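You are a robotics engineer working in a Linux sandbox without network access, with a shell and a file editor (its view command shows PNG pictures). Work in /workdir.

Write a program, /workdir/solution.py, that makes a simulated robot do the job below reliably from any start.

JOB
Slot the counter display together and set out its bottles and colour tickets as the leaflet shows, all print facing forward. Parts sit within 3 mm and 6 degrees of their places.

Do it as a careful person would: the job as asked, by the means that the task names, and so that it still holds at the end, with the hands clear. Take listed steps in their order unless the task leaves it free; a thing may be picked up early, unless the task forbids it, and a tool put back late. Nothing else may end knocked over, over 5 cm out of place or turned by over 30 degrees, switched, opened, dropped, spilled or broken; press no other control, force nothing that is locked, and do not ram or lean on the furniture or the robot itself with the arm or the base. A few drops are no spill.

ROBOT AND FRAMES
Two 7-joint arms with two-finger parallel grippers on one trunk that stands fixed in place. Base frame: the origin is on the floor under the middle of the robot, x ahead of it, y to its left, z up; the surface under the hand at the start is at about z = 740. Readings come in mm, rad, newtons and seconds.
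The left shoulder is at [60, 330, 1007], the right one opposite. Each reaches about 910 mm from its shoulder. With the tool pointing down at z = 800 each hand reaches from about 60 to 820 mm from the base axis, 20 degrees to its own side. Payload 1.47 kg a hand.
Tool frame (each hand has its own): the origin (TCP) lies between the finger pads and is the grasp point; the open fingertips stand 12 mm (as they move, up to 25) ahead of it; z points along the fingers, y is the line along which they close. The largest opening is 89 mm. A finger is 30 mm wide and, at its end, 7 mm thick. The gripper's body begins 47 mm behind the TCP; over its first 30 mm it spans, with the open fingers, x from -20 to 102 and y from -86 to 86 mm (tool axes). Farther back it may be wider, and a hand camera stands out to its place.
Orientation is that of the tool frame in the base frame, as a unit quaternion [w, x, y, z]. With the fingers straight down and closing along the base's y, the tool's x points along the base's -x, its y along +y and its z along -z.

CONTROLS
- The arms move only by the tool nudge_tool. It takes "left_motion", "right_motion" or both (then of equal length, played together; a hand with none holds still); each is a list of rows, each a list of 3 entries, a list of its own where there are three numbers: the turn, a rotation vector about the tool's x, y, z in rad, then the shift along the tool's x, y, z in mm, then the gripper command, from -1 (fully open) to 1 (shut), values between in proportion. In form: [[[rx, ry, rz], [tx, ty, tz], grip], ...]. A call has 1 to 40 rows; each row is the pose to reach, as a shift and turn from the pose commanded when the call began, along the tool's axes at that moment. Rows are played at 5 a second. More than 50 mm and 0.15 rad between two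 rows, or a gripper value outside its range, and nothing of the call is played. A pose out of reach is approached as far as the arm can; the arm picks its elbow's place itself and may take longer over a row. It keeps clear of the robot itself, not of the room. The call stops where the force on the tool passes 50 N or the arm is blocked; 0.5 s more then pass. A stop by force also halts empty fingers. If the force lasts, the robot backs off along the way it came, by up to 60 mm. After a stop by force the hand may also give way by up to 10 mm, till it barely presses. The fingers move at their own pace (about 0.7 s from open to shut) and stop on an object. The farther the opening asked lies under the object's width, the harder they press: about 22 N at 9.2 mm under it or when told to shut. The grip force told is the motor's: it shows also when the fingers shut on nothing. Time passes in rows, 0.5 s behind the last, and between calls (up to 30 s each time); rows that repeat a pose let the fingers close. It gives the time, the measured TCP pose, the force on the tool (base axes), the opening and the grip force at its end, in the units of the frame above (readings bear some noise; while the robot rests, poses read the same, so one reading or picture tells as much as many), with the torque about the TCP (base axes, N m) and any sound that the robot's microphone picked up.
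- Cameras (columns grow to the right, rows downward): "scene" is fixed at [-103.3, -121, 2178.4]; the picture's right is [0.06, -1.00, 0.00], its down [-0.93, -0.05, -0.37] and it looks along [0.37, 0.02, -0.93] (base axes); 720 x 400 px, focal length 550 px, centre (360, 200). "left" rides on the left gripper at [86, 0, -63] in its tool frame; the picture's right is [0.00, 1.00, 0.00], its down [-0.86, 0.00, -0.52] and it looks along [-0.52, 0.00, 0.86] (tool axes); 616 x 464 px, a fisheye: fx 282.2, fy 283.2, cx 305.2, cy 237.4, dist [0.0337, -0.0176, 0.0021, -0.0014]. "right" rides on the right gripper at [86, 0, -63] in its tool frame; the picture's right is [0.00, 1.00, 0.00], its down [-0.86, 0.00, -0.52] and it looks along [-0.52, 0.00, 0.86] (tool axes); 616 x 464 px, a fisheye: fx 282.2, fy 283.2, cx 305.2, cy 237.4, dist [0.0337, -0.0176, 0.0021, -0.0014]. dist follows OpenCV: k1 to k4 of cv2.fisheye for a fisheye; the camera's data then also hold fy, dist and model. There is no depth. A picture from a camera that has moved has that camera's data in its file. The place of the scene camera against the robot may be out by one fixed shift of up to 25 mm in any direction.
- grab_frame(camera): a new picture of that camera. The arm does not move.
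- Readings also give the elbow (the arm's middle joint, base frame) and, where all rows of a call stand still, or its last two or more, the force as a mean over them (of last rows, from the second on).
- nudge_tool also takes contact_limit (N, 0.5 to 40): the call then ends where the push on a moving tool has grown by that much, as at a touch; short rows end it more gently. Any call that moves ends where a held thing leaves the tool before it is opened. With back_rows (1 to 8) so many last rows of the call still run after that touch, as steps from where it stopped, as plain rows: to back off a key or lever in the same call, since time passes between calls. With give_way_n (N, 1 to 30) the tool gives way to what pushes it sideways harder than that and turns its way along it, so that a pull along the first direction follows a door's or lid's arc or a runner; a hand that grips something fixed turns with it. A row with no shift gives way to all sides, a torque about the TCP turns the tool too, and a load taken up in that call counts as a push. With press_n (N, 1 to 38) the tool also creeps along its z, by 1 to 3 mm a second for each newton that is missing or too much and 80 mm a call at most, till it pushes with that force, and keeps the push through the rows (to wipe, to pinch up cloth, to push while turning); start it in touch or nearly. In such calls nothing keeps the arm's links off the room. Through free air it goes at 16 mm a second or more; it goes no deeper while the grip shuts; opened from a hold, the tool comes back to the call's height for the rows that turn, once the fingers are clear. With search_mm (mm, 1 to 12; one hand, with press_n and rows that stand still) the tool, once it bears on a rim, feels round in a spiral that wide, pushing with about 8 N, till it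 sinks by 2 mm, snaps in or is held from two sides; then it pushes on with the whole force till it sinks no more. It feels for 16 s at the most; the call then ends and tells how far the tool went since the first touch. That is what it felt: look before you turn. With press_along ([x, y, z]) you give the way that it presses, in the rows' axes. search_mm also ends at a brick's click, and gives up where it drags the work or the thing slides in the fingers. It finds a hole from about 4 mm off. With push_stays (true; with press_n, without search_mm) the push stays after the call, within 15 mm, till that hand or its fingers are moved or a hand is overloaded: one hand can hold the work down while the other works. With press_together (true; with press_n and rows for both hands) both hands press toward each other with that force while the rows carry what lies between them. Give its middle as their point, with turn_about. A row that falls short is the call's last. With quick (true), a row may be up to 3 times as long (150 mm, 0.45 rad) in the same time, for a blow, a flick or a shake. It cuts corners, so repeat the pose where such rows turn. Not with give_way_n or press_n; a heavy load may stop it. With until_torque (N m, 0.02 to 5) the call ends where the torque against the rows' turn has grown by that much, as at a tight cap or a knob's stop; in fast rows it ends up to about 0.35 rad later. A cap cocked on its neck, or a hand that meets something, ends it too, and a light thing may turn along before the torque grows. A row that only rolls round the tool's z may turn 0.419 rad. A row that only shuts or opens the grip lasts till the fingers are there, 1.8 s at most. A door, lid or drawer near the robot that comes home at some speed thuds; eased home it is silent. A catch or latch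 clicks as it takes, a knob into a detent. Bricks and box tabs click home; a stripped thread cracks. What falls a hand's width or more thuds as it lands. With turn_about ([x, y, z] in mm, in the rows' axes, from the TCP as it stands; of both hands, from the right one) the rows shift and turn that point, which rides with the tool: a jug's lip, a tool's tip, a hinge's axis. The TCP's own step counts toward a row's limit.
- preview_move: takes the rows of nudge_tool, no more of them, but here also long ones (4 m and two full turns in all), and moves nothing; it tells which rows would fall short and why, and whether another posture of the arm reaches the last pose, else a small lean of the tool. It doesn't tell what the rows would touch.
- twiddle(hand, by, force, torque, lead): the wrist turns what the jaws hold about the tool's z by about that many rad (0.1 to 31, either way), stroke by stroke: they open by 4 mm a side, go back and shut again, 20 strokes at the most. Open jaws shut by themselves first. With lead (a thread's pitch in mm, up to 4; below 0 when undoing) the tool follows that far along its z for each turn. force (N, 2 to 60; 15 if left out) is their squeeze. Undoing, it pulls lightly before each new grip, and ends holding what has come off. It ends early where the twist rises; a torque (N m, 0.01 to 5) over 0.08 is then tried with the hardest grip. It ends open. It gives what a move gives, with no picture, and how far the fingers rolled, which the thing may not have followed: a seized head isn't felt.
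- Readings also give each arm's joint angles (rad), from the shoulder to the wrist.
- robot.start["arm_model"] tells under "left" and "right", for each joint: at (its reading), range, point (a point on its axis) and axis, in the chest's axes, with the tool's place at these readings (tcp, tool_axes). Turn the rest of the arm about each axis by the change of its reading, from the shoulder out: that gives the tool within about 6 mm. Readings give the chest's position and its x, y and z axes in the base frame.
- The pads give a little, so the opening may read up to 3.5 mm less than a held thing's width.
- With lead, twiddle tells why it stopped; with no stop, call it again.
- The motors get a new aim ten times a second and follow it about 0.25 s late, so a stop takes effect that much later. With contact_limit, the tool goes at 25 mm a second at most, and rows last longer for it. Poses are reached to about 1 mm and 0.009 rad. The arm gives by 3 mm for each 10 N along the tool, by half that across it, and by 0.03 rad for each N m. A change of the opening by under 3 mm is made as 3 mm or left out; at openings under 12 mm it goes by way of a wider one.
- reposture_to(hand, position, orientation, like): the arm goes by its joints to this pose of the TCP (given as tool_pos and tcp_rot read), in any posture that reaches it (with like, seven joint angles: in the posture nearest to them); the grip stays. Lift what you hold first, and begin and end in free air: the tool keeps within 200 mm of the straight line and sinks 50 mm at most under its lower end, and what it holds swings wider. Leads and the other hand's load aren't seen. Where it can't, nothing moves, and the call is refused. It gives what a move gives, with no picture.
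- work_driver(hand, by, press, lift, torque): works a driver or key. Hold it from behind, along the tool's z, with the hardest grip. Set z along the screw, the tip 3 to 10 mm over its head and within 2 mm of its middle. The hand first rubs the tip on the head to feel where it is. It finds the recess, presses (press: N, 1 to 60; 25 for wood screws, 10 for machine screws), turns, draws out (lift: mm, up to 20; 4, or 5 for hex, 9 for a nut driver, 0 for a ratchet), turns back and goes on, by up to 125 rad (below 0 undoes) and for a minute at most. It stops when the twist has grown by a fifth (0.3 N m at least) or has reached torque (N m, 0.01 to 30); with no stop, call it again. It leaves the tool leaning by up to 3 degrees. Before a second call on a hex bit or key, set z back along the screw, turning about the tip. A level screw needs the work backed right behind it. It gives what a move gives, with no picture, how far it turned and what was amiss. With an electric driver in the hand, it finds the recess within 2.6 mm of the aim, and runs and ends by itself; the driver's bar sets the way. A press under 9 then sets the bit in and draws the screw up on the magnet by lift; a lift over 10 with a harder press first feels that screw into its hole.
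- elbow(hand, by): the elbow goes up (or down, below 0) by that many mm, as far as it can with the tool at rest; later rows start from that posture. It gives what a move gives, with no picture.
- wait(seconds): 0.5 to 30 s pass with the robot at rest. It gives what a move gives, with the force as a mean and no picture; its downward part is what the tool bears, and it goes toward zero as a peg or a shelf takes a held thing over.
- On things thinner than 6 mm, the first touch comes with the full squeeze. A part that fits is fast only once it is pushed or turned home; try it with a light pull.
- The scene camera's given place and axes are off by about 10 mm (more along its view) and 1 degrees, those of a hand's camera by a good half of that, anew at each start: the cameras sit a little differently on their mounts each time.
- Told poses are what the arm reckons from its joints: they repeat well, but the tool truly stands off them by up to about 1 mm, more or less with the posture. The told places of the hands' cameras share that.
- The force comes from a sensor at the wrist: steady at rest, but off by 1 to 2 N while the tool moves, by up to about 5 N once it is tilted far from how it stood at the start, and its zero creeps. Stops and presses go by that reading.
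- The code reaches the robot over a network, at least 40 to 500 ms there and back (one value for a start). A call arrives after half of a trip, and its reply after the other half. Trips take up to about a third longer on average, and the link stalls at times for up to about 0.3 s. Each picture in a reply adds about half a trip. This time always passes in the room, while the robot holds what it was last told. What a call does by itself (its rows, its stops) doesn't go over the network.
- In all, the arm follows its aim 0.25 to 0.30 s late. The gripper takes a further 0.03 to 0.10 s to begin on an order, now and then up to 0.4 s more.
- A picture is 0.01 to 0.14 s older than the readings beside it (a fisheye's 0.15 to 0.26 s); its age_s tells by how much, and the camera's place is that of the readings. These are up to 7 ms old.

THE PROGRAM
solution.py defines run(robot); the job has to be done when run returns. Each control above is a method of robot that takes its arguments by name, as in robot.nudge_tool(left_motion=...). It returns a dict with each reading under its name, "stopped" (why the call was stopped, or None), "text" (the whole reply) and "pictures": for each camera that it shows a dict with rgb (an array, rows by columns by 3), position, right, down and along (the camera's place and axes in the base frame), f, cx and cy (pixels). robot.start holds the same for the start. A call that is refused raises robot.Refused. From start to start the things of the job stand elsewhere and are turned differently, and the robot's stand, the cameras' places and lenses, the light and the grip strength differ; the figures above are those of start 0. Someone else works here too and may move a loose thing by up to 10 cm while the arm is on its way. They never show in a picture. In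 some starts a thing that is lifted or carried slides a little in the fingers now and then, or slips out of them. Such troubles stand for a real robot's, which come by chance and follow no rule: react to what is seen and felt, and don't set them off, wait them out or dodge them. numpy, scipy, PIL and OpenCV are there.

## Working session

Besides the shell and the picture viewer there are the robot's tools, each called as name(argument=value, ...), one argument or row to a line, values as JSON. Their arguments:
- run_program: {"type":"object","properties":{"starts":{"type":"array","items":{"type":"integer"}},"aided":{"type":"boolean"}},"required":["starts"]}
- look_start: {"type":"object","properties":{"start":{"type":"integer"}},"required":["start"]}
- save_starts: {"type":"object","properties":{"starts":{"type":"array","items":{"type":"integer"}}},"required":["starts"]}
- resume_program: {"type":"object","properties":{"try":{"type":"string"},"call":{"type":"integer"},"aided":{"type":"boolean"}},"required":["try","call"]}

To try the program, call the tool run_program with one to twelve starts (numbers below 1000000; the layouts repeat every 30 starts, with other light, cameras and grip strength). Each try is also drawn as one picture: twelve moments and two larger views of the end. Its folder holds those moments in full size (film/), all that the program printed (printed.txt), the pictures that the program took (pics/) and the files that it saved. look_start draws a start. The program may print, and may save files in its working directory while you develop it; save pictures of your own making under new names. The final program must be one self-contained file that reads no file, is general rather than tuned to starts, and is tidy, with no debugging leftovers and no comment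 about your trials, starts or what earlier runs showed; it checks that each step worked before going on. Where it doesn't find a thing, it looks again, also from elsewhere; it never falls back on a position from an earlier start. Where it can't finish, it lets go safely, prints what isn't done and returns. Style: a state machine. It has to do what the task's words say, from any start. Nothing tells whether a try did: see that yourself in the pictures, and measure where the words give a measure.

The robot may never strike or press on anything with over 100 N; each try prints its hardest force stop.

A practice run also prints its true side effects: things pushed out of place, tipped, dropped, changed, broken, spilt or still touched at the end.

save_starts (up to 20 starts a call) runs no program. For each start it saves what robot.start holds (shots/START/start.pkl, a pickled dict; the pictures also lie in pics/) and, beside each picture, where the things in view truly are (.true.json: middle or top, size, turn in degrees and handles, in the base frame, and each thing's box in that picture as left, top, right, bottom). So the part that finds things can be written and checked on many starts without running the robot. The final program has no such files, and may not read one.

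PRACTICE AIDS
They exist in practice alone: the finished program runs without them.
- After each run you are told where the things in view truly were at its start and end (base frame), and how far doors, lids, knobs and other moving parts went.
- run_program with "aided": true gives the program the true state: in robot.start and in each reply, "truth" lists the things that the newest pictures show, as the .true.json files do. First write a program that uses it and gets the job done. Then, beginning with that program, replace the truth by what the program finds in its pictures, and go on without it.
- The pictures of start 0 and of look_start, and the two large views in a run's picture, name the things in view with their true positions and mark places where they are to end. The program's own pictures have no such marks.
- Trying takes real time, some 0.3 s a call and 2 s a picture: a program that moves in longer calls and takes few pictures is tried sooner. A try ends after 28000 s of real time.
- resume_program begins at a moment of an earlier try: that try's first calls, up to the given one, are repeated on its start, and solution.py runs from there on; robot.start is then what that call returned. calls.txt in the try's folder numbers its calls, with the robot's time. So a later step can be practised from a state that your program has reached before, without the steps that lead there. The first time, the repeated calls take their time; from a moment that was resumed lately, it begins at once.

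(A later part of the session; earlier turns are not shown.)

```bash
cd /workdir; cat src/a_geometry.py
```

```text
"""Builds the counter display and sets out its bottles and tickets, in the leaflet's order.

The hand cameras are calibrated on the display's base. Every part is found by fitting its outline
to pictures, carried by one hand while the other watches, felt into its place and checked again.
Lengths are in mm, poses are 4 x 4 matrices, and a part's origin is the middle of its foot.
"""
import itertools

import cv2
import numpy as np
from scipy.ndimage import distance_transform_edt
from scipy.spatial.transform import Rotation


# ---------------------------------------------------------------- poses and boxes

def frame(place=(0, 0, 0), axes=np.eye(3)):
    pose = np.eye(4)
    pose[:3, :3], pose[:3, 3] = axes, place
    return pose


def shift(x, y, z):
    return frame((x, y, z))


def turn(axis, degrees):
    a, b = {'x': (1, 2), 'y': (2, 0), 'z': (0, 1)}[axis]
    pose = np.eye(4)
    pose[a, a] = pose[b, b] = np.cos(np.radians(degrees))
    pose[b, a] = np.sin(np.radians(degrees))
    pose[a, b] = -pose[b, a]
    return pose


def inverse(pose):
    return np.linalg.inv(pose)


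def carried(pose, points):
    return np.asarray(points, float) @ pose[:3, :3].T + pose[:3, 3]


def screw(step):
    """The pose for a shift and a rotation vector."""
    return frame(step[:3], Rotation.from_rotvec(step[3:]).as_matrix())


def unscrew(pose):
    return np.r_[pose[:3, 3], Rotation.from_matrix(pose[:3, :3]).as_rotvec()]


def apart(a, b):
    """Distance and angle (degrees) between two poses."""
    cosine = ((a[:3, :3] * b[:3, :3]).sum() - 1) / 2
    return np.linalg.norm(a[:3, 3] - b[:3, 3]), np.degrees(np.arccos(np.clip(cosine, -1, 1)))


def raised(pose, height):
    return shift(0, 0, height) @ pose


def heading(pose):
    """Turn about the vertical in degrees, told by the pose's y axis."""
    return np.degrees(np.arctan2(-pose[0, 1], pose[1, 1]))


def wrapped(degrees):
    return (degrees + 180) % 360 - 180


def unit(vectors):
    return vectors / (np.linalg.norm(vectors, axis=-1, keepdims=True) + 1e-9)


def dot(a, b):
    return (a * b).sum(-1, keepdims=True)


def square_to(axis, vectors):
    """The direction of what is left of the vectors without their part along the axis."""
    return unit(vectors - axis * dot(vectors, axis))


def ramp(value, zero, one):
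    return np.clip((value - zero) / (one - zero), 0, 1)


SIDES = np.array([frame(axes=axes) for axes in Rotation.create_group('O').as_matrix().round()])


def blocks(*spans):
    """Boxes from (x0, x1, y0, y1, z0, z1); each is five rows: middle, three axes, half sizes."""
    spans = np.array(spans, float).reshape(-1, 3, 2)
    boxes = np.zeros((len(spans), 5, 3))
    boxes[:, 0], boxes[:, 1:4], boxes[:, 4] = spans.mean(2), np.eye(3), abs(spans[..., 1] - spans[..., 0]) / 2
    return boxes


def bar(start, end, side, width, depth):
    """A box round a line, with its width toward side; it overhangs both ends by half its depth."""
    along = unit(end - start)
    side = square_to(along, side)
    half = np.linalg.norm(end - start) / 2 + depth / 2, width / 2, depth / 2
    return np.array([[(start + end) / 2, along, side, np.cross(along, side), half]])


def placed(pose, boxes):
    moved = boxes.copy()
    moved[:, :4] = boxes[:, :4] @ pose[:3, :3].T
    moved[:, 0] += pose[:3, 3]
    return moved


def grown(boxes, by):
    larger = boxes.copy()
    larger[:, 4] = np.maximum(boxes[:, 4] + by, .1)
    return larger


def joined(*groups):
    return np.concatenate([np.zeros((0, 5, 3)), *groups])


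def extents(boxes):
    return (abs(boxes[:, 1:4]) * boxes[:, 4, :, None]).sum(1)


def inside(points, boxes):
    local = np.einsum('pbk,bik->pbi', points[:, None] - boxes[:, 0], boxes[:, 1:4])
    return (abs(local) <= boxes[:, 4]).all(2).any(1)


def clearance(these, those, enough=30.):
    """A lower bound of the gap between two sets of boxes, by separating axes."""
    rough = abs(these[:, None, 0] - those[:, 0]) - extents(these)[:, None] - extents(those)
    i, j = np.nonzero(rough.max(2) < enough)
    if not len(i):
        return enough
    a, b = these[i], those[j]
    axes = np.concatenate([a[:, 1:4], b[:, 1:4], unit(np.cross(a[:, 1:4, None], b[:, None, 1:4])).reshape(-1, 9, 3)], 1)
    gap = abs(axes @ (a[:, 0] - b[:, 0])[..., None])
    for box in (a, b):
        gap -= abs(axes @ box[:, 1:4].transpose(0, 2, 1)) @ box[:, 4, :, None]
    return min(enough, float(gap.max(1).min()))


def hidden(eye, points, boxes):
    """Which of the points have a box between them and the eye."""
    covered = np.zeros(len(points), bool)
    offset, rays = boxes[:, 0] - eye, points - eye
    distance, radius = np.linalg.norm(offset, axis=1), np.linalg.norm(boxes[:, 4], axis=1)
    cone = np.where(distance > radius, np.sqrt(np.maximum(distance ** 2 - radius ** 2, 0)), -np.inf)
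    i, j = np.nonzero(unit(rays) @ offset.T >= cone)
    origin = np.einsum('bik,bk->bi', boxes[:, 1:4], -offset)[j]
    ray = np.einsum('nik,nk->ni', boxes[j, 1:4], rays[i]) + 1e-9
    near, far = (-np.sign(ray) * boxes[j, 4] - origin) / ray, (np.sign(ray) * boxes[j, 4] - origin) / ray
    covered[i[np.maximum(near.max(1), 0) < np.minimum(far.min(1), 1)]] = True
    return covered


# ---------------------------------------------------------------- the kit

class Shape:
    """Boxes that stand for a part's body, and wires that give its outline from any side.

    A wire is a point of an edge, its direction, the normals of the faces beside it, the radius it
    is rounded with, and the part's colour there.
    """

    def __init__(self, boxes, wires, slack=.3):
        self.boxes, self.core = boxes, grown(boxes, -slack)
        self.points, self.along, self.one, self.other, self.radius, self.colours = map(np.array, zip(*wires))
        self.height = (boxes[:, 0, 2] + extents(boxes)[:, 2]).max()
        self.middle = np.average(boxes[:, 0], axis=0, weights=boxes[:, 4].prod(1))
        self.weight = 8e-5 * boxes[:, 4].prod(1).sum()
        self.half = (abs(boxes[:, 0] - (0, 0, self.height / 2)) + extents(boxes)).max(0)

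    def outline(self, eye, some=slice(None)):
        """Outline points, outward normals, and which of them count for an eye in the part's frame."""
        one, other = self.one[some], self.other[some]
        normal = unit(np.cross(self.along[some], self.points[some] - eye[..., None, :]))
        normal *= np.where((normal * (one + other)).sum(-1) < 0, -1, 1)[..., None]
        counts = ((normal * one).sum(-1) >= -.01) & ((normal * other).sum(-1) >= -.01)
        return self.points[some] + normal * self.radius[some, None], normal, counts


def spread(half, pitch):
    count = max(1, round(2 * half / pitch))
    return (np.arange(count) + .5) / count * 2 * half - half


def box_wires(boxes, colour, pitch, margin=0.):
    wires, axes = [], np.eye(3)
    for box, k, s, t in itertools.product(boxes, range(3), (-1, 1), (-1, 1)):
        one, other = s * axes[k - 1], t * axes[k - 2]
        if box[4, k] > margin + 1:
            points = box[0] + (one + other) * box[4] + spread(box[4, k] - margin, pitch)[:, None] * axes[k]
            buried = inside(points + .2 * (one - other), boxes) | inside(points + .2 * (other - one), boxes)
            wires += [(point, axes[k], one, other, 0, colour) for point in points[~buried]]
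    return wires


def slot_wires(middle, half, colour):
    wires, axes = [], np.eye(3)
    for k, s in itertools.product(range(2), (-1, 1)):
        out = s * axes[k]
        wires += [(middle - out * half[k] + t * axes[1 - k], axes[1 - k], out, out, 0, colour)
                  for t in spread(half[1 - k] - .5, 6)]
    return wires


def compass(count):
    """Level directions all round, each with the one square to it."""
    return [turn('z', 360 * k / count)[:3, :2].T for k in range(count)]


def ring_wires(radius, height, rounding, up, colour):
    return [(out * (radius - rounding) + [0, 0, height - up * rounding], along, out, (0, 0, up), rounding, colour)
            for out, along in compass(28)]


SIDE, COLUMNS = 112., (78., 26., -26., -78.)
PANEL_X, TICKET_X, MARK_X, TICKET_DEPTH = 9., -84., -90.5, 12.
MAT_Z, TABLE_Z = -18., -26.
CAP_RADIUS, CAP_HEIGHT, POCKET_DEPTH = 13.2, 18.5, 8.
POCKET_RADIUS = {'cream': 17., 'gold': 19.5}
ORDER = ('amber', 'blue', 'white', 'black')


def base_shape():
    boxes = blocks((-95, 95, -132, 132, MAT_Z, 0))
    wires = [w for w in box_wires(boxes, 'white', 8) if w[0][2] == 0]
    for y in (SIDE, -SIDE):
        wires += slot_wires(np.array([PANEL_X, y, 0]), (45.4, 3.4), 'white')
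    for y in COLUMNS:
        wires += slot_wires(np.array([TICKET_X, y, 0]), (2, 17.5), 'white')
    return Shape(boxes, wires)


def panel_shape():
    steps = [(-80, 46), (-72.4, 30), (-67.6, 46), (-44.5, 64), (-30.5, 46), (-22.9, 30), (-18.1, 46), (-8, 82),
             (15.5, 100), (29.5, 82), (37.1, 66), (41.9, 82), (53, 142), (64.1, 113), (68.9, 142), (80, 0)]
    boxes = blocks((-45, 45, -3, 3, 0, 12), *[(a, b, -3, 3, 12, top) for (a, top), (b, _) in zip(steps, steps[1:])])
    return Shape(boxes, box_wires(boxes, 'teal', 6))


def strip_shape(height, colour):
    ends = [(-2, 2, s * a, s * b, foot, height) for s in (-1, 1) for a, b, foot in ((108.5, 115.5, 16), (115.5, 124, 0))]
    boxes = blocks((-2, 2, -108.5, 108.5, 0, height), *ends)
    return Shape(boxes, box_wires(boxes, colour, 6))


def tier_shape(colour):
    boxes = blocks((-25, 25, -124, 124, 0, 12))
    slots = [w for y in (SIDE, -SIDE) for z in (0, 12) for w in slot_wires(np.array([0, y, z]), (7.4, 3.4), colour)]
    pockets = [((0, y, 12) - out * POCKET_RADIUS[colour], along, out, out, 0, colour)
               for y in COLUMNS for out, along in compass(14)]
    return Shape(boxes, box_wires(boxes, colour, 8) + slots + pockets)


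def bottle_shape(radius, height, colour):
    cap, neck, none = 'black' if colour == 'black' else 'white', height - CAP_HEIGHT, np.zeros(3)
    wires = (ring_wires(radius, 0, 4, -1, colour) + ring_wires(radius, neck - 2, 7, 1, colour)
             + ring_wires(CAP_RADIUS, neck, .5, -1, cap) + ring_wires(CAP_RADIUS, height, 1, 1, cap))
    for s in (-1, 1):
        wires += [((0, 0, z), (0, 0, s), none, none, radius, colour) for z in np.arange(6, neck - 9, 5)]
        wires += [((0, 0, z), (0, 0, s), none, none, CAP_RADIUS, cap) for z in np.arange(neck + 2, height - 1, 3)]
    slabs = blocks(*[(-.92 * r, .92 * r, -.53 * r, .53 * r, foot, top)
                     for r, foot, top in ((radius, 0, neck - 4), (CAP_RADIUS, neck - 4, height))])
    return Shape(joined(*[placed(turn('z', angle), slabs) for angle in (0, 60, 120)]), wires, slack=2.5)


def ticket_shape(colour):
    boxes = blocks((-1.5, 1.5, -17, 17, 0, 32))
    return Shape(boxes, box_wires(boxes, colour, 2.5, margin=2.5))


# The work place, from the base's top as it is first found: where the holders are, and what must not be touched.
PANEL_HOLDERS = [shift(19.5, y, MAT_Z) for y in (-170, -216)]
STRIP_HOLDERS = [shift(x, 290, MAT_Z) for x in (-18.4, 19.6, 57.6, 95.6)]
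TICKET_HOLDERS = [shift(-160.4, y, MAT_Z) for y in (96, 32, -32, -96)]
MAT = blocks((-224, 123, -440, 432, TABLE_Z, MAT_Z))
TABLE = blocks((-247, 450, -678, 680, TABLE_Z - 30, TABLE_Z))
WALL = blocks((-1200, 700, -900, -692, -700, 900))
LEAFLET = placed(shift(145, -390, TABLE_Z) @ turn('y', 30), blocks((-5, 90, -275, 275, 0, 310)))
CLOTH = blocks((110, 400, 380, 680, TABLE_Z, 60))
HOLDERS = joined(
    *[placed(at, blocks((x - 8, x + 8, s * 3.5, s * 9.5, 0, 10))) for at in PANEL_HOLDERS for x in (-32, 32) for s in (-1, 1)],
    *[placed(at, blocks((s * 2.5, s * 8.5, y - 8, y + 8, 0, 10))) for at in STRIP_HOLDERS for y in (-80, 80) for s in (-1, 1)],
    *[placed(at, blocks((s * 2, s * 8, -13, 13, 0, 10))) for at in TICKET_HOLDERS for s in (-1, 1)])


class Thing:
    """A part: its pose (None while it is not found), and where it stands in the job.

    A part is vouched for when it has been missed, and then found again in the same place.
    It is astray from when it has fallen until it has been set down again.
    """

    def __init__(self, name, kind, shape, colour, diameter=0.):
        self.name, self.kind, self.shape, self.colour, self.diameter = name, kind, shape, colour, diameter
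        self.pose, self.last_pose = None, None
        self.done, self.given_up, self.vouched, self.astray = False, False, False, False

    def lose(self):
        self.pose, self.last_pose, self.done = None, self.pose, False

    def last_place(self):
        return carried(self.last_pose, self.shape.middle)

    def lies(self):
        return self.pose[2, 2] < .7

    def boxes(self):
        return placed(self.pose, self.shape.boxes)

    def middle(self):
        return carried(self.pose, self.shape.middle)

    def turned(self, *turns):
        """Its pose after each of the turns about its own centre."""
        centre = shift(0, 0, self.shape.height / 2)
        return [self.pose @ centre @ rotation @ inverse(centre) for rotation in turns]
```

```bash
cd /workdir; cat src/b_vision.py
```

```text
# ---------------------------------------------------------------- pictures

# Hue, its spread (degrees), and the least saturation of each colour.
HUES = {'teal': (177, 22, .25), 'green': (135, 30, .13), 'pink': (350, 20, .14), 'gold': (40, 13, .4),
        'cream': (45, 20, .1), 'amber': (15, 14, .4), 'blue': (230, 16, .38)}
VIEW_DOUBT = np.array([.45, .45, .45, .0013, .0013, .0013])
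MOUNT_DOUBT = np.array([6, 6, 6, .012, .012, .012])


class Camera:
    """What is learnt about a hand camera: how it sits on its mount, and its colour cast."""

    def __init__(self, picture):
        self.mount = np.eye(4)
        self.balance_on(picture)

    def balance_on(self, picture):
        pixels = picture['rgb'].reshape(-1, 3)[::7].astype(float)
        pixels = pixels[(pixels.max(1) < 250) & (pixels.min(1) > .6 * pixels.max(1))]
        light = pixels[pixels.sum(1) > np.percentile(pixels.sum(1), 80)]
        cast = np.median(light / light.mean(1, keepdims=True), axis=0)
        self.balance = (np.array([1.02, 1.005, .975]) / cast).astype(np.float32)


class View:
    """A fisheye picture, with the robot's parts that stood in the way when it was taken."""

    def __init__(self, picture, camera, robot_boxes):
        u, _, v = np.linalg.svd(np.array([picture['right'], picture['down'], picture['along']], float).T)
        self.told, self.camera = frame(picture['position'], u @ v), camera
        self.robot_boxes = np.array([box for box in robot_boxes if not inside(self.told[None, :3, 3], grown(box[None], 10))[0]])
        self.focal, self.centre = np.array([picture['f'], picture['fy']]), np.array([picture['cx'], picture['cy']])
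        self.lens, self.error = picture['dist'], np.eye(4)
        rgb = cv2.GaussianBlur(picture['rgb'].astype(np.float32), (0, 0), .7)
        clipped = ramp(rgb, 232, 250)
        rgb *= camera.balance
        rgb += (rgb.max(2, keepdims=True) - rgb) * clipped
        self.rgb, self.matches = rgb / np.float32(np.percentile(rgb[::4, ::4].mean(2), 92)), {}
        self.glare = clipped.max(2)

    @property
    def pose(self):
        return self.told @ self.camera.mount @ self.error

    def project(self, points):
        local = carried(inverse(self.pose), points)
        radius = np.hypot(local[..., 0], local[..., 1]) + 1e-9
        angle = np.arctan2(radius, local[..., 2])
        square, k = np.minimum(angle, 1.4) ** 2, self.lens
        bent = angle * (1 + square * (k[0] + square * (k[1] + square * (k[2] + square * k[3]))))
        return local[..., :2] * (bent / radius)[..., None] * self.focal + self.centre

    def shows(self, pixels):
        size = np.array(self.rgb.shape[1::-1])
        return ((pixels > 5) & (pixels < size - 6)).all(-1) & (np.linalg.norm(pixels - self.centre, axis=-1) < 300)

    def match(self, colour):
        """How well each pixel agrees with a colour, from 0 to 1."""
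        if colour not in self.matches:
            hue, saturation, value = cv2.split(cv2.cvtColor(self.rgb, cv2.COLOR_RGB2HSV))
            if colour == 'white':
                match = ramp(saturation, .32, .2) * ramp(value, .15, .3)
                match *= ramp((self.rgb[..., 2] - self.rgb[..., 0]) / (value + .01), .13, .06)
            elif colour == 'black':
                match = ramp(value, .42, .22) * ramp(saturation * value, .09, .05)
            else:
                middle, width, least = HUES[colour]
                match = ramp(abs(wrapped(hue - middle)), 1.4 * width, .8 * width) * ramp(saturation, .7 * least, 1.2 * least)
                match *= ramp(saturation * value, .015, .035)
                if colour == 'cream':
                    match = np.maximum(match * ramp(value, .25, .4), .7 * self.glare) * ramp(saturation, .55, .42)
            self.matches[colour] = match.astype(np.float32)
        return self.matches[colour]

    def matching(self, colours, pixels):
        """Agreement at pixels whose first index runs along colours."""
        result = np.zeros(pixels.shape[:-1], np.float32)
        for colour in set(colours):
            result[colours == colour] = sample(self.match(colour), pixels[colours == colour])
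        return result


def sample(image, pixels):
    flat = pixels.reshape(-1, 2).astype(np.float32)
    padded = np.zeros((len(flat) // 1024 + 1, 1024, 2), np.float32)
    padded.reshape(-1, 2)[:len(flat)] = flat
    values = cv2.remap(image, padded, None, cv2.INTER_LINEAR)
    return values.reshape(-1, *image.shape[2:])[:len(flat)].reshape(pixels.shape[:-1] + image.shape[2:])


def contrast(one, other):
    return np.linalg.norm(one - other, axis=-1) / (.35 + (one + other).mean(-1) / 2)


def visible(view, thing, others):
    """The outline of a thing as far as a view can show it: wires, points, normals."""
    eye = view.pose[:3, 3]
    points, normals, counts = thing.shape.outline(carried(inverse(thing.pose), eye))
    points, normals = carried(thing.pose, points), normals @ thing.pose[:3, :3].T
    wires = np.nonzero(counts & view.shows(view.project(points)))[0]
    points, normals = points[wires], normals[wires]
    free = ~hidden(eye, points, joined(placed(thing.pose, thing.shape.core), grown(view.robot_boxes, 1.5)))
    forward = points + 2 * unit(eye - points)
    free &= ~hidden(eye, forward, others) & ~hidden(eye, forward - 1.5 * normals, others)
    return wires[free], points[free], normals[free]


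def trace(view, thing, others, reach):
    """Looks for the thing's edge across its expected outline, up to reach steps either way.

    A step is a pixel, or more where the thing is near or round. Edges that have the thing's colour
    inside are preferred, but others count too, since glossy faces mirror what is near them.
    """
    wires, points, normals = visible(view, thing, others)
    pixels, colours, radius = view.project(points), thing.shape.colours[wires], thing.shape.radius[wires, None]
    per_mm = (view.project(points + .1 * normals) - pixels) / .1
    size = np.clip(np.linalg.norm(per_mm, axis=1, keepdims=True) * np.where(radius > 3, .9, .45), 1, 2.2)
    across, steps = unit(per_mm), np.arange(-reach - 3, reach + 3.1, .5)
    line = pixels[:, None] + steps[:, None] * (across * size)[:, None]
    rgb, match = sample(view.rgb, line), view.matching(colours, line)
    deep = view.matching(colours, view.project(points - np.minimum(radius, 8) * normals))[:, None] * (radius > 3)

    def part(values, offset):
        return values[:, 6 + offset:len(steps) - 6 + offset]

    below, here, above = (np.linalg.norm(part(rgb, k + 1) - part(rgb, k - 1), axis=-1) for k in (-1, 0, 1))
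    within, without = np.maximum(part(match, -3) + part(match, -5), 1.2 * deep) / 2, (part(match, 3) + part(match, 5)) / 2
    strength = contrast(part(rgb, -3), part(rgb, 3))
    worth = (here >= below) & (here > above) & (strength > np.where(within > .35, .06, .1))
    merit = worth * np.maximum(within * (1 - .75 * without), .15) * strength / (strength + .25) * np.exp(-.5 * (steps[6:-6] / reach) ** 2)
    rows, best = np.arange(len(wires)), merit.argmax(1)
    a, b, c = below[rows, best], here[rows, best], above[rows, best]
    offset = steps[6 + best] + .25 * np.clip((c - a) / (2 * b - a - c + 1e-9), -1, 1)
    found, trust = merit[rows, best] > 0, np.where(within[rows, best] > .35, 1, .5)
    edges = carried(inverse(thing.pose), points), normals, pixels + offset[:, None] * across * size, across / size, trust
    return len(wires), *(values[found] for values in edges)


def fit(views, doubts, surroundings, reaches=(6, 4, 2.5, 2), pivots=None, mounts=False):
    """Moves things so that their outlines agree with the views.

    doubts gives for each thing how far it may be off (three shifts, three turns) about its pivot,
    which is its own pose unless pivots names another. surroundings(thing) gives what may hide it.
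    With mounts the cameras' seats are fitted too. Returns, for each thing, how many points of its
    outline were found, and how many should be visible.
    """
    things, cameras = list(doubts), list(dict.fromkeys(view.camera for view in views)) if mounts else []
    slot = {item: slice(6 * k, 6 * k + 6) for k, item in enumerate([*things, *views, *cameras])}
    doubt = np.concatenate([*[doubts[thing] for thing in things], *[VIEW_DOUBT] * len(views), *[MOUNT_DOUBT] * len(cameras)])
    pivot = {thing: screw(unscrew((pivots or {}).get(thing, thing.pose))) for thing in things}
    rest = {thing: screw(unscrew(inverse(pivot[thing]) @ thing.pose)) for thing in things}
    seats, state = {camera: camera.mount for camera in cameras}, np.zeros(len(doubt))
    for view in views:
        view.error = np.eye(4)

    def leverage(pose, points, slopes):
        return np.hstack([slopes @ pose[:3, :3], np.cross(points - pose[:3, 3], slopes) @ pose[:3, :3]])

    for reach in reaches:
        traces = {}
        for thing in things:
            others = surroundings(thing)
            traces.update({(thing, view): trace(view, thing, others, reach) for view in views})
        for width in (.6 * reach, .35 * reach, .2 * reach, .2 * reach):
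            matrix, pull, hits = np.diag(doubt ** -2.), -state / doubt ** 2, dict.fromkeys(things, 0)
            for (thing, view), (_, local, normals, seen, across, trust) in traces.items():
                points = carried(thing.pose, local)
                pixels = view.project(points)
                miss = ((seen - pixels) * across).sum(1)
                slopes = normals * ((view.project(points + .1 * normals) - pixels) * across).sum(1, keepdims=True) / .1
                rows = np.zeros((len(points), len(doubt)))
                rows[:, slot[thing]] = leverage(pivot[thing] @ screw(state[slot[thing]]), points, slopes)
                rows[:, slot[view]] = -leverage(view.pose, points, slopes)
                if mounts:
                    rows[:, slot[view.camera]] = rows[:, slot[view]]
                weights = trust / (1 + (miss / width) ** 2) / max(1, reach / 2.5) ** 2
                matrix += rows.T @ (rows * weights[:, None])
                pull += rows.T @ (miss * weights)
                hits[thing] += trust[abs(miss) < 1.1].sum()
            state += np.linalg.solve(matrix, pull)
            for thing in things:
                thing.pose = pivot[thing] @ screw(state[slot[thing]]) @ rest[thing]
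            for view in views:
                view.error = screw(state[slot[view]])
            for camera in cameras:
                camera.mount = seats[camera] @ screw(state[slot[camera]])
    return {thing: (hits[thing], sum(traces[thing, view][0] for view in views)) for thing in things}


def share_of(hits, count):
    """The share of an outline that was found, marked down where little of it shows."""
    return hits / (count + 8)


def sweep(views, thing, poses, depth, others, count=150):
    """Scores many poses of a thing: its colour depth mm inside the outline, and a change across it."""
    shape, axes, places = thing.shape, poses[:, :3, :3], poses[:, None, :3, 3]
    some = np.random.default_rng(0).permutation(len(shape.points))[:count]
    gained, asked = np.zeros(len(poses)), np.zeros(len(poses))
    for view in views:
        eye = view.pose[:3, 3]
        points, normals, counts = shape.outline(((eye - places) @ axes)[:, 0], some)
        points, normals = points @ axes.transpose(0, 2, 1) + places, normals @ axes.transpose(0, 2, 1)
        which, wires = np.nonzero(counts)
        points, normals = points[which, wires], normals[which, wires]
        inner, outer = view.project(points - depth * normals), view.project(points + depth * normals)
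        free = view.shows(inner) & view.shows(outer)
        cells, back = np.unique(np.round(points[free] / 8).astype(np.int64) @ [1, 1 << 12, 1 << 24], True, True)[1:]
        probes = points[free][cells]
        free[free] = ~hidden(eye, probes + 12 * unit(eye - probes), joined(others, view.robot_boxes))[back]
        which, colours, inner, outer = which[free], shape.colours[some][wires[free]], inner[free], outer[free]
        change = contrast(sample(view.rgb, inner), sample(view.rgb, outer))
        score = view.matching(colours, inner) * (1 - .3 * view.matching(colours, outer)) * change / (change + .1)
        gained += np.bincount(which, score, len(poses))
        asked += np.bincount(which, minlength=len(poses))
    return gained / (asked + .15 * asked.max() + 1)


def tinted(views, colour, points):
    """Which points show the colour, with some edge near by, in most of the views that reach them."""
    agree, shown = np.zeros(len(points)), np.zeros(len(points))
    for view in views:
        pixels = view.project(points)
        free = view.shows(pixels) & ~hidden(view.pose[:3, 3], points, view.robot_boxes)
        edges = cv2.morphologyEx(view.rgb.mean(2), cv2.MORPH_GRADIENT, np.ones((3, 3))) > .06
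        likely = cv2.dilate(view.match(colour), np.ones((5, 5))) * cv2.dilate(edges.astype(np.uint8), np.ones((61, 61)))
        agree += free * sample(likely, pixels)
        shown += free
    return agree > .55 * np.maximum(shown, 1)


def likeliest(views, thing, poses, depth, others, count):
    """The best few of the poses, no two alike."""
    scores = np.concatenate([np.zeros(0)] + [sweep(views, thing, poses[k:k + 3000], depth, others)
                                             for k in range(0, len(poses), 3000)])
    middles, best = poses[:, :3, :3] @ thing.shape.middle + poses[:, :3, 3], []
    while len(best) < count and len(scores) and scores.max() > .12:
        k = scores.argmax()
        best.append(poses[k])
        alike = (np.linalg.norm(middles - middles[k], axis=1) < 4 * depth) & ((poses * poses[k])[:, :3, :3].sum((1, 2)) > 2.5)
        scores[alike] = 0
    return best


def lattice(origin, xs, ys, attitudes=(np.eye(4),)):
    """Every attitude at every point of a grid in the x-y plane of origin."""
    poses = np.tile(np.array(attitudes)[:, None], (1, len(xs) * len(ys), 1, 1))
    poses[..., :2, 3] += np.array(np.meshgrid(xs, ys)).reshape(2, -1).T
    return origin @ poses.reshape(-1, 4, 4)


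def around(half, step):
    return np.arange(-half, half + step / 2, step)


# ---------------------------------------------------------------- fallen parts

def hull(views, colour, points, screens):
    """Which points show the colour, or glare next to it, in nearly all the views that see them."""
    shown, agree = np.zeros((2, len(views), len(points)), bool)
    for k, view in enumerate(views):
        pixels, match = view.project(points), view.match(colour)
        match = np.maximum(match, view.glare * (cv2.dilate(match, np.ones((25, 25))) > .6))
        shown[k], agree[k] = view.shows(pixels), sample(cv2.dilate(match, np.ones((3, 3))), pixels) > .4
    likely = np.nonzero((agree & shown).sum(0) >= 2)[0]
    for some, (k, view) in itertools.product(np.array_split(likely, 1 + len(likely) // 8000), enumerate(views)):
        shown[k, some] &= ~hidden(view.pose[:3, 3], points[some], joined(screens, view.robot_boxes))
    return (agree & shown).sum(0) >= np.maximum(2, .7 * shown.sum(0))


def bred(poses, scores, count, shape, size, chance):
    """The best few poses, no two alike, each with a dozen more that lie about size from it."""
    poses = poses[np.argsort(-scores)[:40 * count]]
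    features = np.hstack([poses[:, :3, :3] @ shape.middle + poses[:, :3, 3], poses[:, :3, 1:3].reshape(-1, 6) * shape.half.max() / 1.5])
    poses = poses[np.sort(np.unique(np.round(features / (3 * size)), axis=0, return_index=True)[1])[:count]]
    parents = np.repeat(poses, 12, 0)
    steps = chance.normal(0, size, (len(parents), 6)) * chance.choice((.3, 1, 1, 2.5), (len(parents), 1))
    levers = np.maximum(np.roll(shape.half, 1), np.roll(shape.half, 2))
    offspring = parents.copy()
    offspring[:, :3, :3] = parents[:, :3, :3] @ Rotation.from_rotvec(1.5 * steps[:, 3:] / levers).as_matrix()
    offspring[:, :3, 3] += (parents - offspring)[:, :3, :3] @ shape.middle + steps[:, :3]
    return np.concatenate([poses, offspring])


def homed(views, thing, poses, others, count):
    """The best few poses near the given ones, by a random search that narrows down."""
    chance = np.random.default_rng(0)
    for depth, kept in ((5, 300), (4, 200), (3, 120), (2.5, 80), (2, 60)):
        scores = np.concatenate([sweep(views, thing, poses[k:k + 3000], depth, others, 60) for k in range(0, len(poses), 3000)])
        poses = bred(poses, scores, min(kept, 20 + len(poses) // 20), thing.shape, depth / 2, chance)
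    return likeliest(views, thing, poses, 2, others, count)


def tumbled(views, thing, floor, span, screens, barred):
    """Poses of any attitude, within span of a point of the floor, in which the thing would fill what shows its colour."""
    chance, shape, step, count = np.random.default_rng(0), thing.shape, 4., 200000
    size = np.array([2 * (span + shape.half.max()), 2 * (span + shape.half.max()), 260]) // step
    corner, cells = floor - size * step * (.5, .5, 0), np.indices(size.astype(int)).reshape(3, -1).T
    filled = hull(views, thing.colour, corner + step * cells, screens)
    filled[filled] = ~inside(corner + step * cells[filled], barred)
    middles = (corner + step * cells)[filled]
    middles = middles[np.linalg.norm((middles - floor)[:, :2], axis=1) < span]
    if len(middles) < 10:
        return np.zeros((0, 4, 4))
    distances = np.minimum(step * distance_transform_edt(~filled.reshape(size.astype(int))), 25)
    body = chance.permutation(shape.points[shape.colours == thing.colour])[:40]

    def filling(poses):
        points = body @ poses[:, :3, :3].transpose(0, 2, 1) + poses[:, None, :3, 3] - corner
        index = np.clip(np.round(points / step), 0, size - 1).astype(int)
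        return np.minimum(points[..., 2].min(1), 0) - distances[index[..., 0], index[..., 1], index[..., 2]].mean(1)

    odds = (abs(SIDES[:, 2, :3]) @ shape.half) ** -.7
    odds[SIDES[:, 2, 2] > .5] = odds.max()
    tilts = Rotation.from_rotvec(chance.normal(0, 1, (count, 3)) * chance.choice((.01, .15, .5), (count, 1)))
    poses = SIDES[chance.choice(len(SIDES), count, p=odds / odds.sum())]
    poses[:, :3, :3] = (tilts * Rotation.from_rotvec(chance.uniform(0, 7, (count, 1)) * (0, 0, 1))).as_matrix() @ poses[:, :3, :3]
    poses[:, :3, 3] = chance.choice(middles, count)
    poses[:, :3, 3] += chance.uniform(-2, 2, (count, 3)) - poses[:, :3, :3] @ shape.middle
    for size_of_step, kept in ((6, 3000), (4, 3000), (3, 3000), (2, 3000), (1.5, 600)):
        scores = np.concatenate([filling(poses[k:k + 20000]) for k in range(0, len(poses), 20000)])
        poses = bred(poses, scores, kept, shape, size_of_step, chance)
    return poses


def lettering(views, pose, others):
    """How plainly the views show a word where a ticket with this pose has it, and whether they see that face."""
    across, heights = np.meshgrid(around(12, 1), (20.5, 22, 23.5, 7, 10, 13))
    points, plain = carried(pose, np.stack([0 * across - 1.6, across, heights], -1)), []
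    for view in views:
        eye = view.pose[:3, 3]
        free = view.shows(view.project(points)) & ~hidden(eye, points.reshape(-1, 3), joined(others, grown(view.robot_boxes, 1.5))).reshape(6, -1)
        if unit(pose[:3, 3] - eye) @ pose[:3, 0] > .4 and free[:3].mean() > .5 and free[3:].mean() > .25:
            grey = sample(view.rgb.mean(2), view.project(points))
            marks = abs(grey - np.median(grey[3:][free[3:]])) / (.2 + np.median(grey[free]))
            plain.append(marks[:3][free[:3]].mean() - 2 * marks[3:][free[3:]].mean())
    return (np.mean(plain) if plain else 0), bool(plain)
```

```bash
cd /workdir; cat src/c_arm.py
```

```text
# ---------------------------------------------------------------- the arms

class Trouble(Exception):
    """A step did not work as planned."""


DOWN = frame(axes=np.diag([-1., 1, -1]))
CAMERA_PLACE = np.array([86., 0, -63])
UPPER_ARM, FOREARM, STRETCH_LIMIT, ELBOW_PLAY = 297.7, 351.2, 645., 55.
TRAVEL_GAP, TRAVEL_STEP, SAG = 12., 32., 24.
PALM = blocks((-22, 35, -54, 54, -80, -46), (-37, 37, -50, 50, -150, -80), (-58, -33, -25, 25, -118, -80),
              (73, 112, -14, 14, -97, -62), (35, 112, -12, 12, -160, -90), (-46, 46, -56, 46, -305, -150))


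def attitude(yaw, lean=0.):
    """The tool pointing down, leaning about its closing axis (above 0 lifts the camera) and turned."""
    return turn('z', yaw) @ turn('y', lean) @ DOWN


def tip_length(opening):
    return np.sqrt(55 ** 2 - (opening / 2 - 9) ** 2) - 29.9


def hand_boxes(opening):
    """The hand in the tool's frame; the first four boxes are the fingers' ends."""
    half, tip = opening / 2, tip_length(opening)
    swing = np.arcsin((half - 9) / 55) + np.radians(28)
    wide, high = 36.5 + 51 * np.sin(swing), 51 * np.cos(swing) - 91
    parts = [(15, half, half + 7, tip - 12, tip), (16, half, half + 12.5, tip - 38, tip - 12),
             (10, half + 2, half + 22, tip - 52, tip - 38), (16, half + 4, half + 33, -76, tip - 52),
             (8, 20, (half + 33 + wide) / 2, -80, (tip - 54 + high + 9) / 2), (8, 20, wide, -95, high + 8)]
    return joined(blocks(*[(-x, x, s * a, s * b, c, d) for x, a, b, c, d in parts for s in (-1, 1)]), PALM)


def line(start, end, step, spin=None):
    """Evenly spaced poses after start up to end; spin is the turn about the vertical on the way."""
    spin = wrapped(heading(end) - heading(start)) if spin is None else spin
    first, last = ((turn('z', -heading(pose)) @ pose)[:3, :3] for pose in (start, end))
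    tilt, way = Rotation.from_matrix(first.T @ last).as_rotvec(), end[:3, 3] - start[:3, 3]
    count = int(max(np.linalg.norm(way) / step, (abs(np.radians(spin)) + np.linalg.norm(tilt)) / .11)) + 1
    return [frame(start[:3, 3] + way * s) @ turn('z', heading(start) + spin * s) @ frame(axes=first) @ screw(np.r_[0, 0, 0, tilt * s])
            for s in np.arange(1, count + 1) / count]


class Link:
    """The robot's controls, with the newest readings kept."""

    def __init__(self, robot):
        self.robot, self.reading = robot, robot.start

    def call(self, control, **arguments):
        try:
            reply = getattr(self.robot, control)(**arguments)
        except self.robot.Refused as refusal:
            raise Trouble(f'{control} was refused: {refusal}')
        if 'left_tool_pos' in reply:
            self.reading = reply
        DEV.call(control, arguments, reply)  #DEV
        return reply


class Arm:
    """One arm: its readings, what it can reach, the room it takes up, and its moves."""

    def __init__(self, link, name):
        self.link, self.name, self.side = link, name, 1 if name == 'left' else -1
        self.model = {key: np.array(value) for key, value in link.robot.start['arm_model'][name].items()}
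        self.chest = frame(link.reading['chest position'])
        self.shoulder = carried(self.chest, self.model['point'][0])
        self.camera = Camera(link.robot.start['pictures'][name])
        self.rest = frame(self.shoulder + [265, 0, 110]) @ attitude(180)
        self.asked_opening, self.asked_axes = 89., self.pose[:3, :3]
        self.load, self.grip, self.width, self.sag, self.snags = None, None, 0., 0., []

    def read(self, key):
        return self.link.reading[f'{self.name}_{key}']

    @property
    def pose(self):
        w, x, y, z = self.read('tcp_rot')
        return frame(self.read('tool_pos'), Rotation.from_quat([x, y, z, w]).as_matrix())

    @property
    def aim(self):
        """Where the tool is, turned as it was last asked to be."""
        return frame(self.read('tool_pos'), self.asked_axes)

    @property
    def angles(self):
        return np.array(self.read('joint angles'))

    def joints(self, pose):
        """The arm with its elbow on top: the tool's root, the wrist, the elbow, and the forearm's two axes."""
        tool = pose[..., :3, 2]
        cuff = pose[..., :3, 3] - 247 * tool
        forearm = unit(cuff - self.shoulder) + [0, 0, .3]
        for _ in range(5):
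            wrist = cuff - 76 * square_to(tool, forearm)
            along = unit(wrist - self.shoulder)
            span, up = dot(wrist - self.shoulder, along), square_to(along, np.array([0, 0, 1]))
            ahead = (span ** 2 + UPPER_ARM ** 2 - FOREARM ** 2) / (2 * span)
            height = np.sqrt(np.maximum(UPPER_ARM ** 2 - ahead ** 2, 0))
            slope = np.arctan2(height, span - ahead) + .2225
            forearm = along * np.cos(slope) - up * np.sin(slope)
        return cuff, wrist, self.shoulder + along * ahead + up * height, forearm, -along * np.sin(slope) - up * np.cos(slope)

    def posture(self, pose):
        """The arm's stretch, and the wrist's twist, bend and roll; the roll cannot pass 0 or 360 degrees."""
        cuff, wrist, _, forearm, under = self.joints(pose)
        x, y, z = (pose[..., :3, k] for k in range(3))
        twist, bend = (np.arccos(np.clip(cosine, -1, 1)) for cosine in (dot(square_to(forearm, z), under), dot(forearm, z)))
        roll = np.arctan2(dot(wrist - cuff, y), dot(wrist - cuff, x)) % (2 * np.pi)
        return np.linalg.norm(wrist - self.shoulder, axis=-1), *(np.degrees(angle[..., 0]) for angle in (twist, bend, roll))

    def off_limits(self, pose):
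        """Whether the hand would be too near the trunk, or where it has lately been stopped."""
        place = pose[..., :3, 3]
        near = np.minimum(place[..., 0] - 200, place[..., 0] - 247 * pose[..., 0, 2] - 130) < 0
        return near | (np.linalg.norm(place[..., None, :] - np.reshape(self.snags, (-1, 3)), axis=-1) < 20).any(-1)

    def strain(self, pose):
        """How awkward a pose is; infinite where the arm cannot take it."""
        stretch, twist, bend, roll = self.posture(pose)
        slack = 180 - abs(roll - 180)
        possible = (stretch > 160) & (stretch < STRETCH_LIMIT) & (twist < 85) & (bend > 10) & (slack > 14) & ~self.off_limits(pose)
        excesses = (stretch - 612) / 16, (260 - stretch) / 40, (twist - 45) / 20, (30 - bend) / 10, (40 - slack) / 14
        return np.where(possible, (np.maximum(excesses, 0) ** 2).sum(0), np.inf)[()]

    def bearing(self, point):
        return np.degrees(np.arctan2(point[1] - self.shoulder[1], point[0] - self.shoulder[0]))

    def eased(self, pose):
        """The pose, tilted toward the shoulder if that brings it into reach."""
        toward = self.bearing(pose[:3, 3])
        for degrees in (0, 2, 4, 7, 10, 14, 18):
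            tilted = frame(pose[:3, 3]) @ turn('z', toward) @ turn('y', -degrees) @ turn('z', -toward) @ frame(axes=pose[:3, :3])
            if self.posture(tilted)[0] < STRETCH_LIMIT - 3:
                return tilted
        return pose

    def links(self, tool, wrist, elbow, play=0.):
        """Boxes round the wrist, the forearm, the upper arm, and the elbow's housing, which stands out to the side."""
        cuff, out = tool[:3, 3] - 247 * tool[:3, 2], self.side * unit(np.cross(elbow - self.shoulder, wrist - self.shoulder))
        hinge, housing = self.side * unit(np.cross(tool[:3, 2], cuff - wrist)), elbow + out * (68 + play / 2)
        return joined(bar(cuff, wrist, hinge, 140, 92), bar(wrist + 24 * hinge, elbow + 24 * hinge, hinge, 156, 95),
                      bar(elbow, self.shoulder, out, 130 + 2 * play, 110), bar(housing, housing + .2 * (wrist - elbow), out, 136 + play, 96))

    def links_at(self, angles):
        tool, points, _ = self.chain(angles)
        return self.links(tool, points[4], points[3])

    def boxes(self, pose=None, opening=None):
        """The hand and arm as they stand, or as they would stand at a pose."""
        links = self.links_at(self.angles) if pose is None else self.links(pose, *self.joints(pose)[1:3], ELBOW_PLAY / 2)
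        return joined(placed(self.pose if pose is None else pose, hand_boxes(self.read('opening') if opening is None else opening)), links)

    def gap(self, pose, obstacles, opening=None, some=slice(None)):
        """The room that the arm, or some of its boxes, would have at a pose; a load may hang lower by its sag."""
        load = [placed(raised(pose, -sag) @ inverse(self.grip), self.load.shape.boxes) for sag in (0, self.sag)] if self.load else []
        return clearance(joined(self.boxes(pose, opening)[some], *load), obstacles)

    def go(self, goal, obstacles, opening=None):
        """Goes to the goal if there is a clear way, and tells whether there was."""
        legs = self.route(goal, obstacles, max(self.read('opening'), opening or 0))
        if legs:
            self.asked_opening = opening or self.asked_opening
            self.follow(legs, obstacles)
        return bool(legs)

    def route(self, goal, obstacles, opening):
        """Legs of poses that lead to the goal clear of the obstacles, or None."""
        start = self.pose
        _, twist, bend, roll = self.posture(start)
        most_twist, least_bend, least_slack = max(92, twist + 3), min(8, bend - 2), min(12, 178 - abs(roll - 180))

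        def gap(pose):
            return self.gap(pose, obstacles, opening)

        def leg(first, last, step=TRAVEL_STEP):
            """The straight way between two poses; it may be as tight as they are only near them."""
            spin = wrapped(heading(last) - heading(first))
            spin += 360 * round((self.posture(last)[3] - self.posture(first)[3] - spin) / 360)
            poses = line(first, last, step, spin)
            stretch, twist, bend, roll = self.posture(np.array(poses))
            possible = (stretch > 155) & (stretch < STRETCH_LIMIT + 3) & (twist < most_twist) & (bend > least_bend)
            possible[1:] &= ~self.off_limits(np.array(poses))[1:]
            if not possible.all() or abs(roll - 180).max() > 180 - least_slack or abs(np.diff(roll)).max(initial=0) > 30:
                return None
            before, after = gap(first) - 2, gap(last) - 2
            clear = all(gap(pose) >= min(TRAVEL_GAP, before + k, after + len(poses) - k) for k, pose in enumerate(poses[:-1]))
            return poses if clear else None

        def exits(pose):
            """Chains of ever higher poses that lead away from a pose."""
            chains = [[pose]]
            for height in (30, 35, 40, 45, 50, 60):
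                last = chains[-1][-1]
                higher = max((self.eased(shift(-back, 0, height) @ last) for back in (0, 12)), key=lambda pose: min(gap(pose), 16))
                if gap(higher) < min(TRAVEL_GAP, gap(last) - 1) or not leg(last, higher):
                    break
                chains.append(chains[-1] + [higher])
            return chains

        def stitched(up, vias, down):
            stops = [up[-1], *vias, down[-1]]
            rise, fall = ([pose for a, b in zip(chain, chain[1:]) for pose in line(a, b, 20)] for chain in (up, down[::-1]))
            return [poses for poses in (rise, *map(leg, stops, stops[1:]), fall) if poses]

        ups, downs = ([chain for chain in chains if gap(chain[-1]) >= TRAVEL_GAP] or chains[-1:] for chains in map(exits, (start, goal)))
        pairs = sorted(itertools.product(ups, downs), key=lambda pair: len(pair[0] + pair[1]) + abs(pair[0][-1][2, 3] - pair[1][-1][2, 3]) / 60)
        for up, down in pairs[:16] + pairs[16:][-1:]:
            if leg(up[-1], down[-1]):
                return stitched(up, [], down)
        chance, outward, inward = np.random.default_rng(0), *([(chain, []) for chain in chains[::-2]] for chains in (ups, downs))
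        for count in range(120):
            place = chance.dirichlet((1, 1, 1)) @ np.array([start, goal, self.rest])[:, :3, 3] + chance.normal(0, 30 + count, 3)
            via = frame((*place[:2], chance.uniform(930, 1200))) @ attitude(self.bearing(place) + chance.uniform(40, 320))
            if self.strain(via) < 3 and gap(via) >= TRAVEL_GAP:
                out = next(((up, vias + [via]) for up, vias in outward[:7] if leg((up + vias)[-1], via)), None)
                back = next(((down, [via] + vias) for down, vias in inward[:7] if leg(via, (vias + down[-1:])[0])), None)
                if out and back:
                    return stitched(out[0], out[1] + back[1][1:], back[0])
                outward, inward = outward + [out] * bool(out), inward + [back] * bool(back)
        return None

    def play(self, poses, **options):
        """Sends poses as rows. Returns why the arm stopped early, or None."""
        while poses:
            origin = self.pose
            if apart(origin, frame(axes=self.asked_axes))[1] < .7:
                origin[:3, :3] = self.asked_axes
            rows = [unscrew(inverse(origin) @ pose) for pose in poses[:40]]
            rows = list(itertools.takewhile(lambda row: np.linalg.norm(row[3:]) < 1.9, rows))
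            command = float(np.clip(1 - 2 * self.asked_opening / 89, -1, 1))
            motion = [[row[3:].tolist(), row[:3].tolist(), command] for row in rows]
            stopped = self.link.call('nudge_tool', **{f'{self.name}_motion': motion}, **options)['stopped']
            self.asked_axes = (self.pose if stopped else poses[len(rows) - 1])[:3, :3]
            if self.load:
                self.load.pose = self.pose @ inverse(self.grip)
                if not self.holds():
                    raise Trouble(f'the {self.load.name} left the fingers')
            if stopped:
                return stopped
            distance, angle = apart(self.pose, poses[len(rows) - 1])
            if distance > 10 or angle > 2.5:
                return 'it fell short'
            poses = poses[len(rows):]
        return None

    def holds(self):
        return self.read('opening') > max(1.5, self.width - 6)

    def chain(self, angles):
        """The tool's pose, and a point and the axis of each joint, at some joint angles."""
        pose, points, axes = self.chest, [], []
        for point, axis, angle in zip(self.model['point'], self.model['axis'], angles - self.model['at']):
            points.append(carried(pose, point))
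            axes.append(pose[:3, :3] @ axis)
            pose = pose @ frame(point) @ screw(np.r_[0, 0, 0, axis * angle]) @ frame(-point)
        return pose @ frame(self.model['tcp'], self.model['tool_axes'].T), np.array(points), np.array(axes)

    def nearer(self, angles, goal, free=np.ones(7)):
        """The least change of the free joints that brings the tool to the goal, to first order."""
        pose, points, axes = self.chain(angles)
        miss = np.r_[(goal - pose)[:3, 3] / 300, unscrew(goal @ inverse(pose))[3:]]
        change = np.linalg.pinv(np.hstack([np.cross(axes, pose[:3, 3] - points) / 300, axes]) * free[:, None], .003).T @ miss
        return angles + change / max(1, abs(change).max() / .4)

    def swing(self, angles):
        """How far the elbow has left its place on top; at 1 it has used up its play."""
        pose, points, _ = self.chain(angles)
        return max(np.linalg.norm(self.joints(pose)[2] - points[3]) / ELBOW_PLAY, abs(angles[2]))

    def playable(self, poses, obstacles):
        """How many of the poses the arm can pass before its elbow swings out too far, or toward an obstacle."""
        angles = self.angles
        most, least = max(.85, self.swing(angles) + .2), min(15, clearance(self.links_at(angles)[1:], obstacles) - 1)
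        for count, pose in enumerate(poses):
            angles = self.nearer(self.nearer(angles, pose), pose)
            if self.swing(angles) > most or clearance(self.links_at(angles)[1:], obstacles) < least:
                return count
        return len(poses)

    def raise_elbow(self, obstacles):
        """Brings the elbow back on top, with the tool kept still if it has little room."""
        if self.gap(self.pose, obstacles, some=slice(-3)) > 25:
            self.straighten(self.aim)
        else:
            self.link.call('elbow', hand=self.name, by=300)

    def follow(self, legs, obstacles):
        """Plays legs through free air, stopping to raise the elbow where it would swing out."""
        for poses in legs:
            while poses:
                count = self.playable(poses, obstacles)
                if count < len(poses) and self.swing(self.angles) > (.5 if count else .2):
                    self.raise_elbow(obstacles)
                    count = self.playable(poses, obstacles)
                stopped = self.play(poses[:max(count, 1)])
                if stopped:
                    reached = np.argmin([apart(pose, self.pose)[0] for pose in poses])
                    self.snags.append(poses[min(reached + 1, len(poses) - 1)][:3, 3])
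                    raise Trouble(f'the {self.name} arm did not get through: {stopped}')
                poses = poses[max(count, 1):]
        if self.swing(self.angles) > .3 and abs(self.angles[6]) > 2.6:
            self.raise_elbow(obstacles)

    def feel(self, goal, force, step=2.):
        """Moves gently toward the goal. Returns whether something was met."""
        return self.play(line(self.pose, goal, step), contact_limit=force) is not None

    def settle(self, goal):
        """Goes to the goal with a fading wobble, which keeps the wrist's joints from sticking short of it."""
        wobble = [goal @ screw(np.r_[0, 0, 0, .6 * size, .6 * size, size]) for size in (.024, -.018, .013, -.009, .006, -.003, 0)]
        if self.play(line(self.pose, goal, 10) + wobble):
            raise Trouble(f'the {self.name} hand met something')

    def set_fingers(self, opening, pose=None):
        self.asked_opening = opening
        self.play([self.aim if pose is None else pose] * 4)

    def straighten(self, pose):
        """Goes to a pose in free air by the joints, so that the elbow ends up on top."""
        _, _, bend, roll = self.posture(pose)
        like = np.radians([-self.side * self.bearing(self.joints(pose)[1]), -15, 0, 115, 0, bend, self.side * (roll - 180)])
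        for _ in range(14):
            like = self.nearer(like, pose, np.arange(7) != 2)
        x, y, z, w = Rotation.from_matrix(pose[:3, :3]).as_quat().tolist()
        try:
            self.link.call('reposture_to', hand=self.name, position=pose[:3, 3].tolist(), orientation=[w, x, y, z], like=like.tolist())
        except Trouble:
            self.link.call('elbow', hand=self.name, by=300)
        self.asked_axes = self.pose[:3, :3]
```

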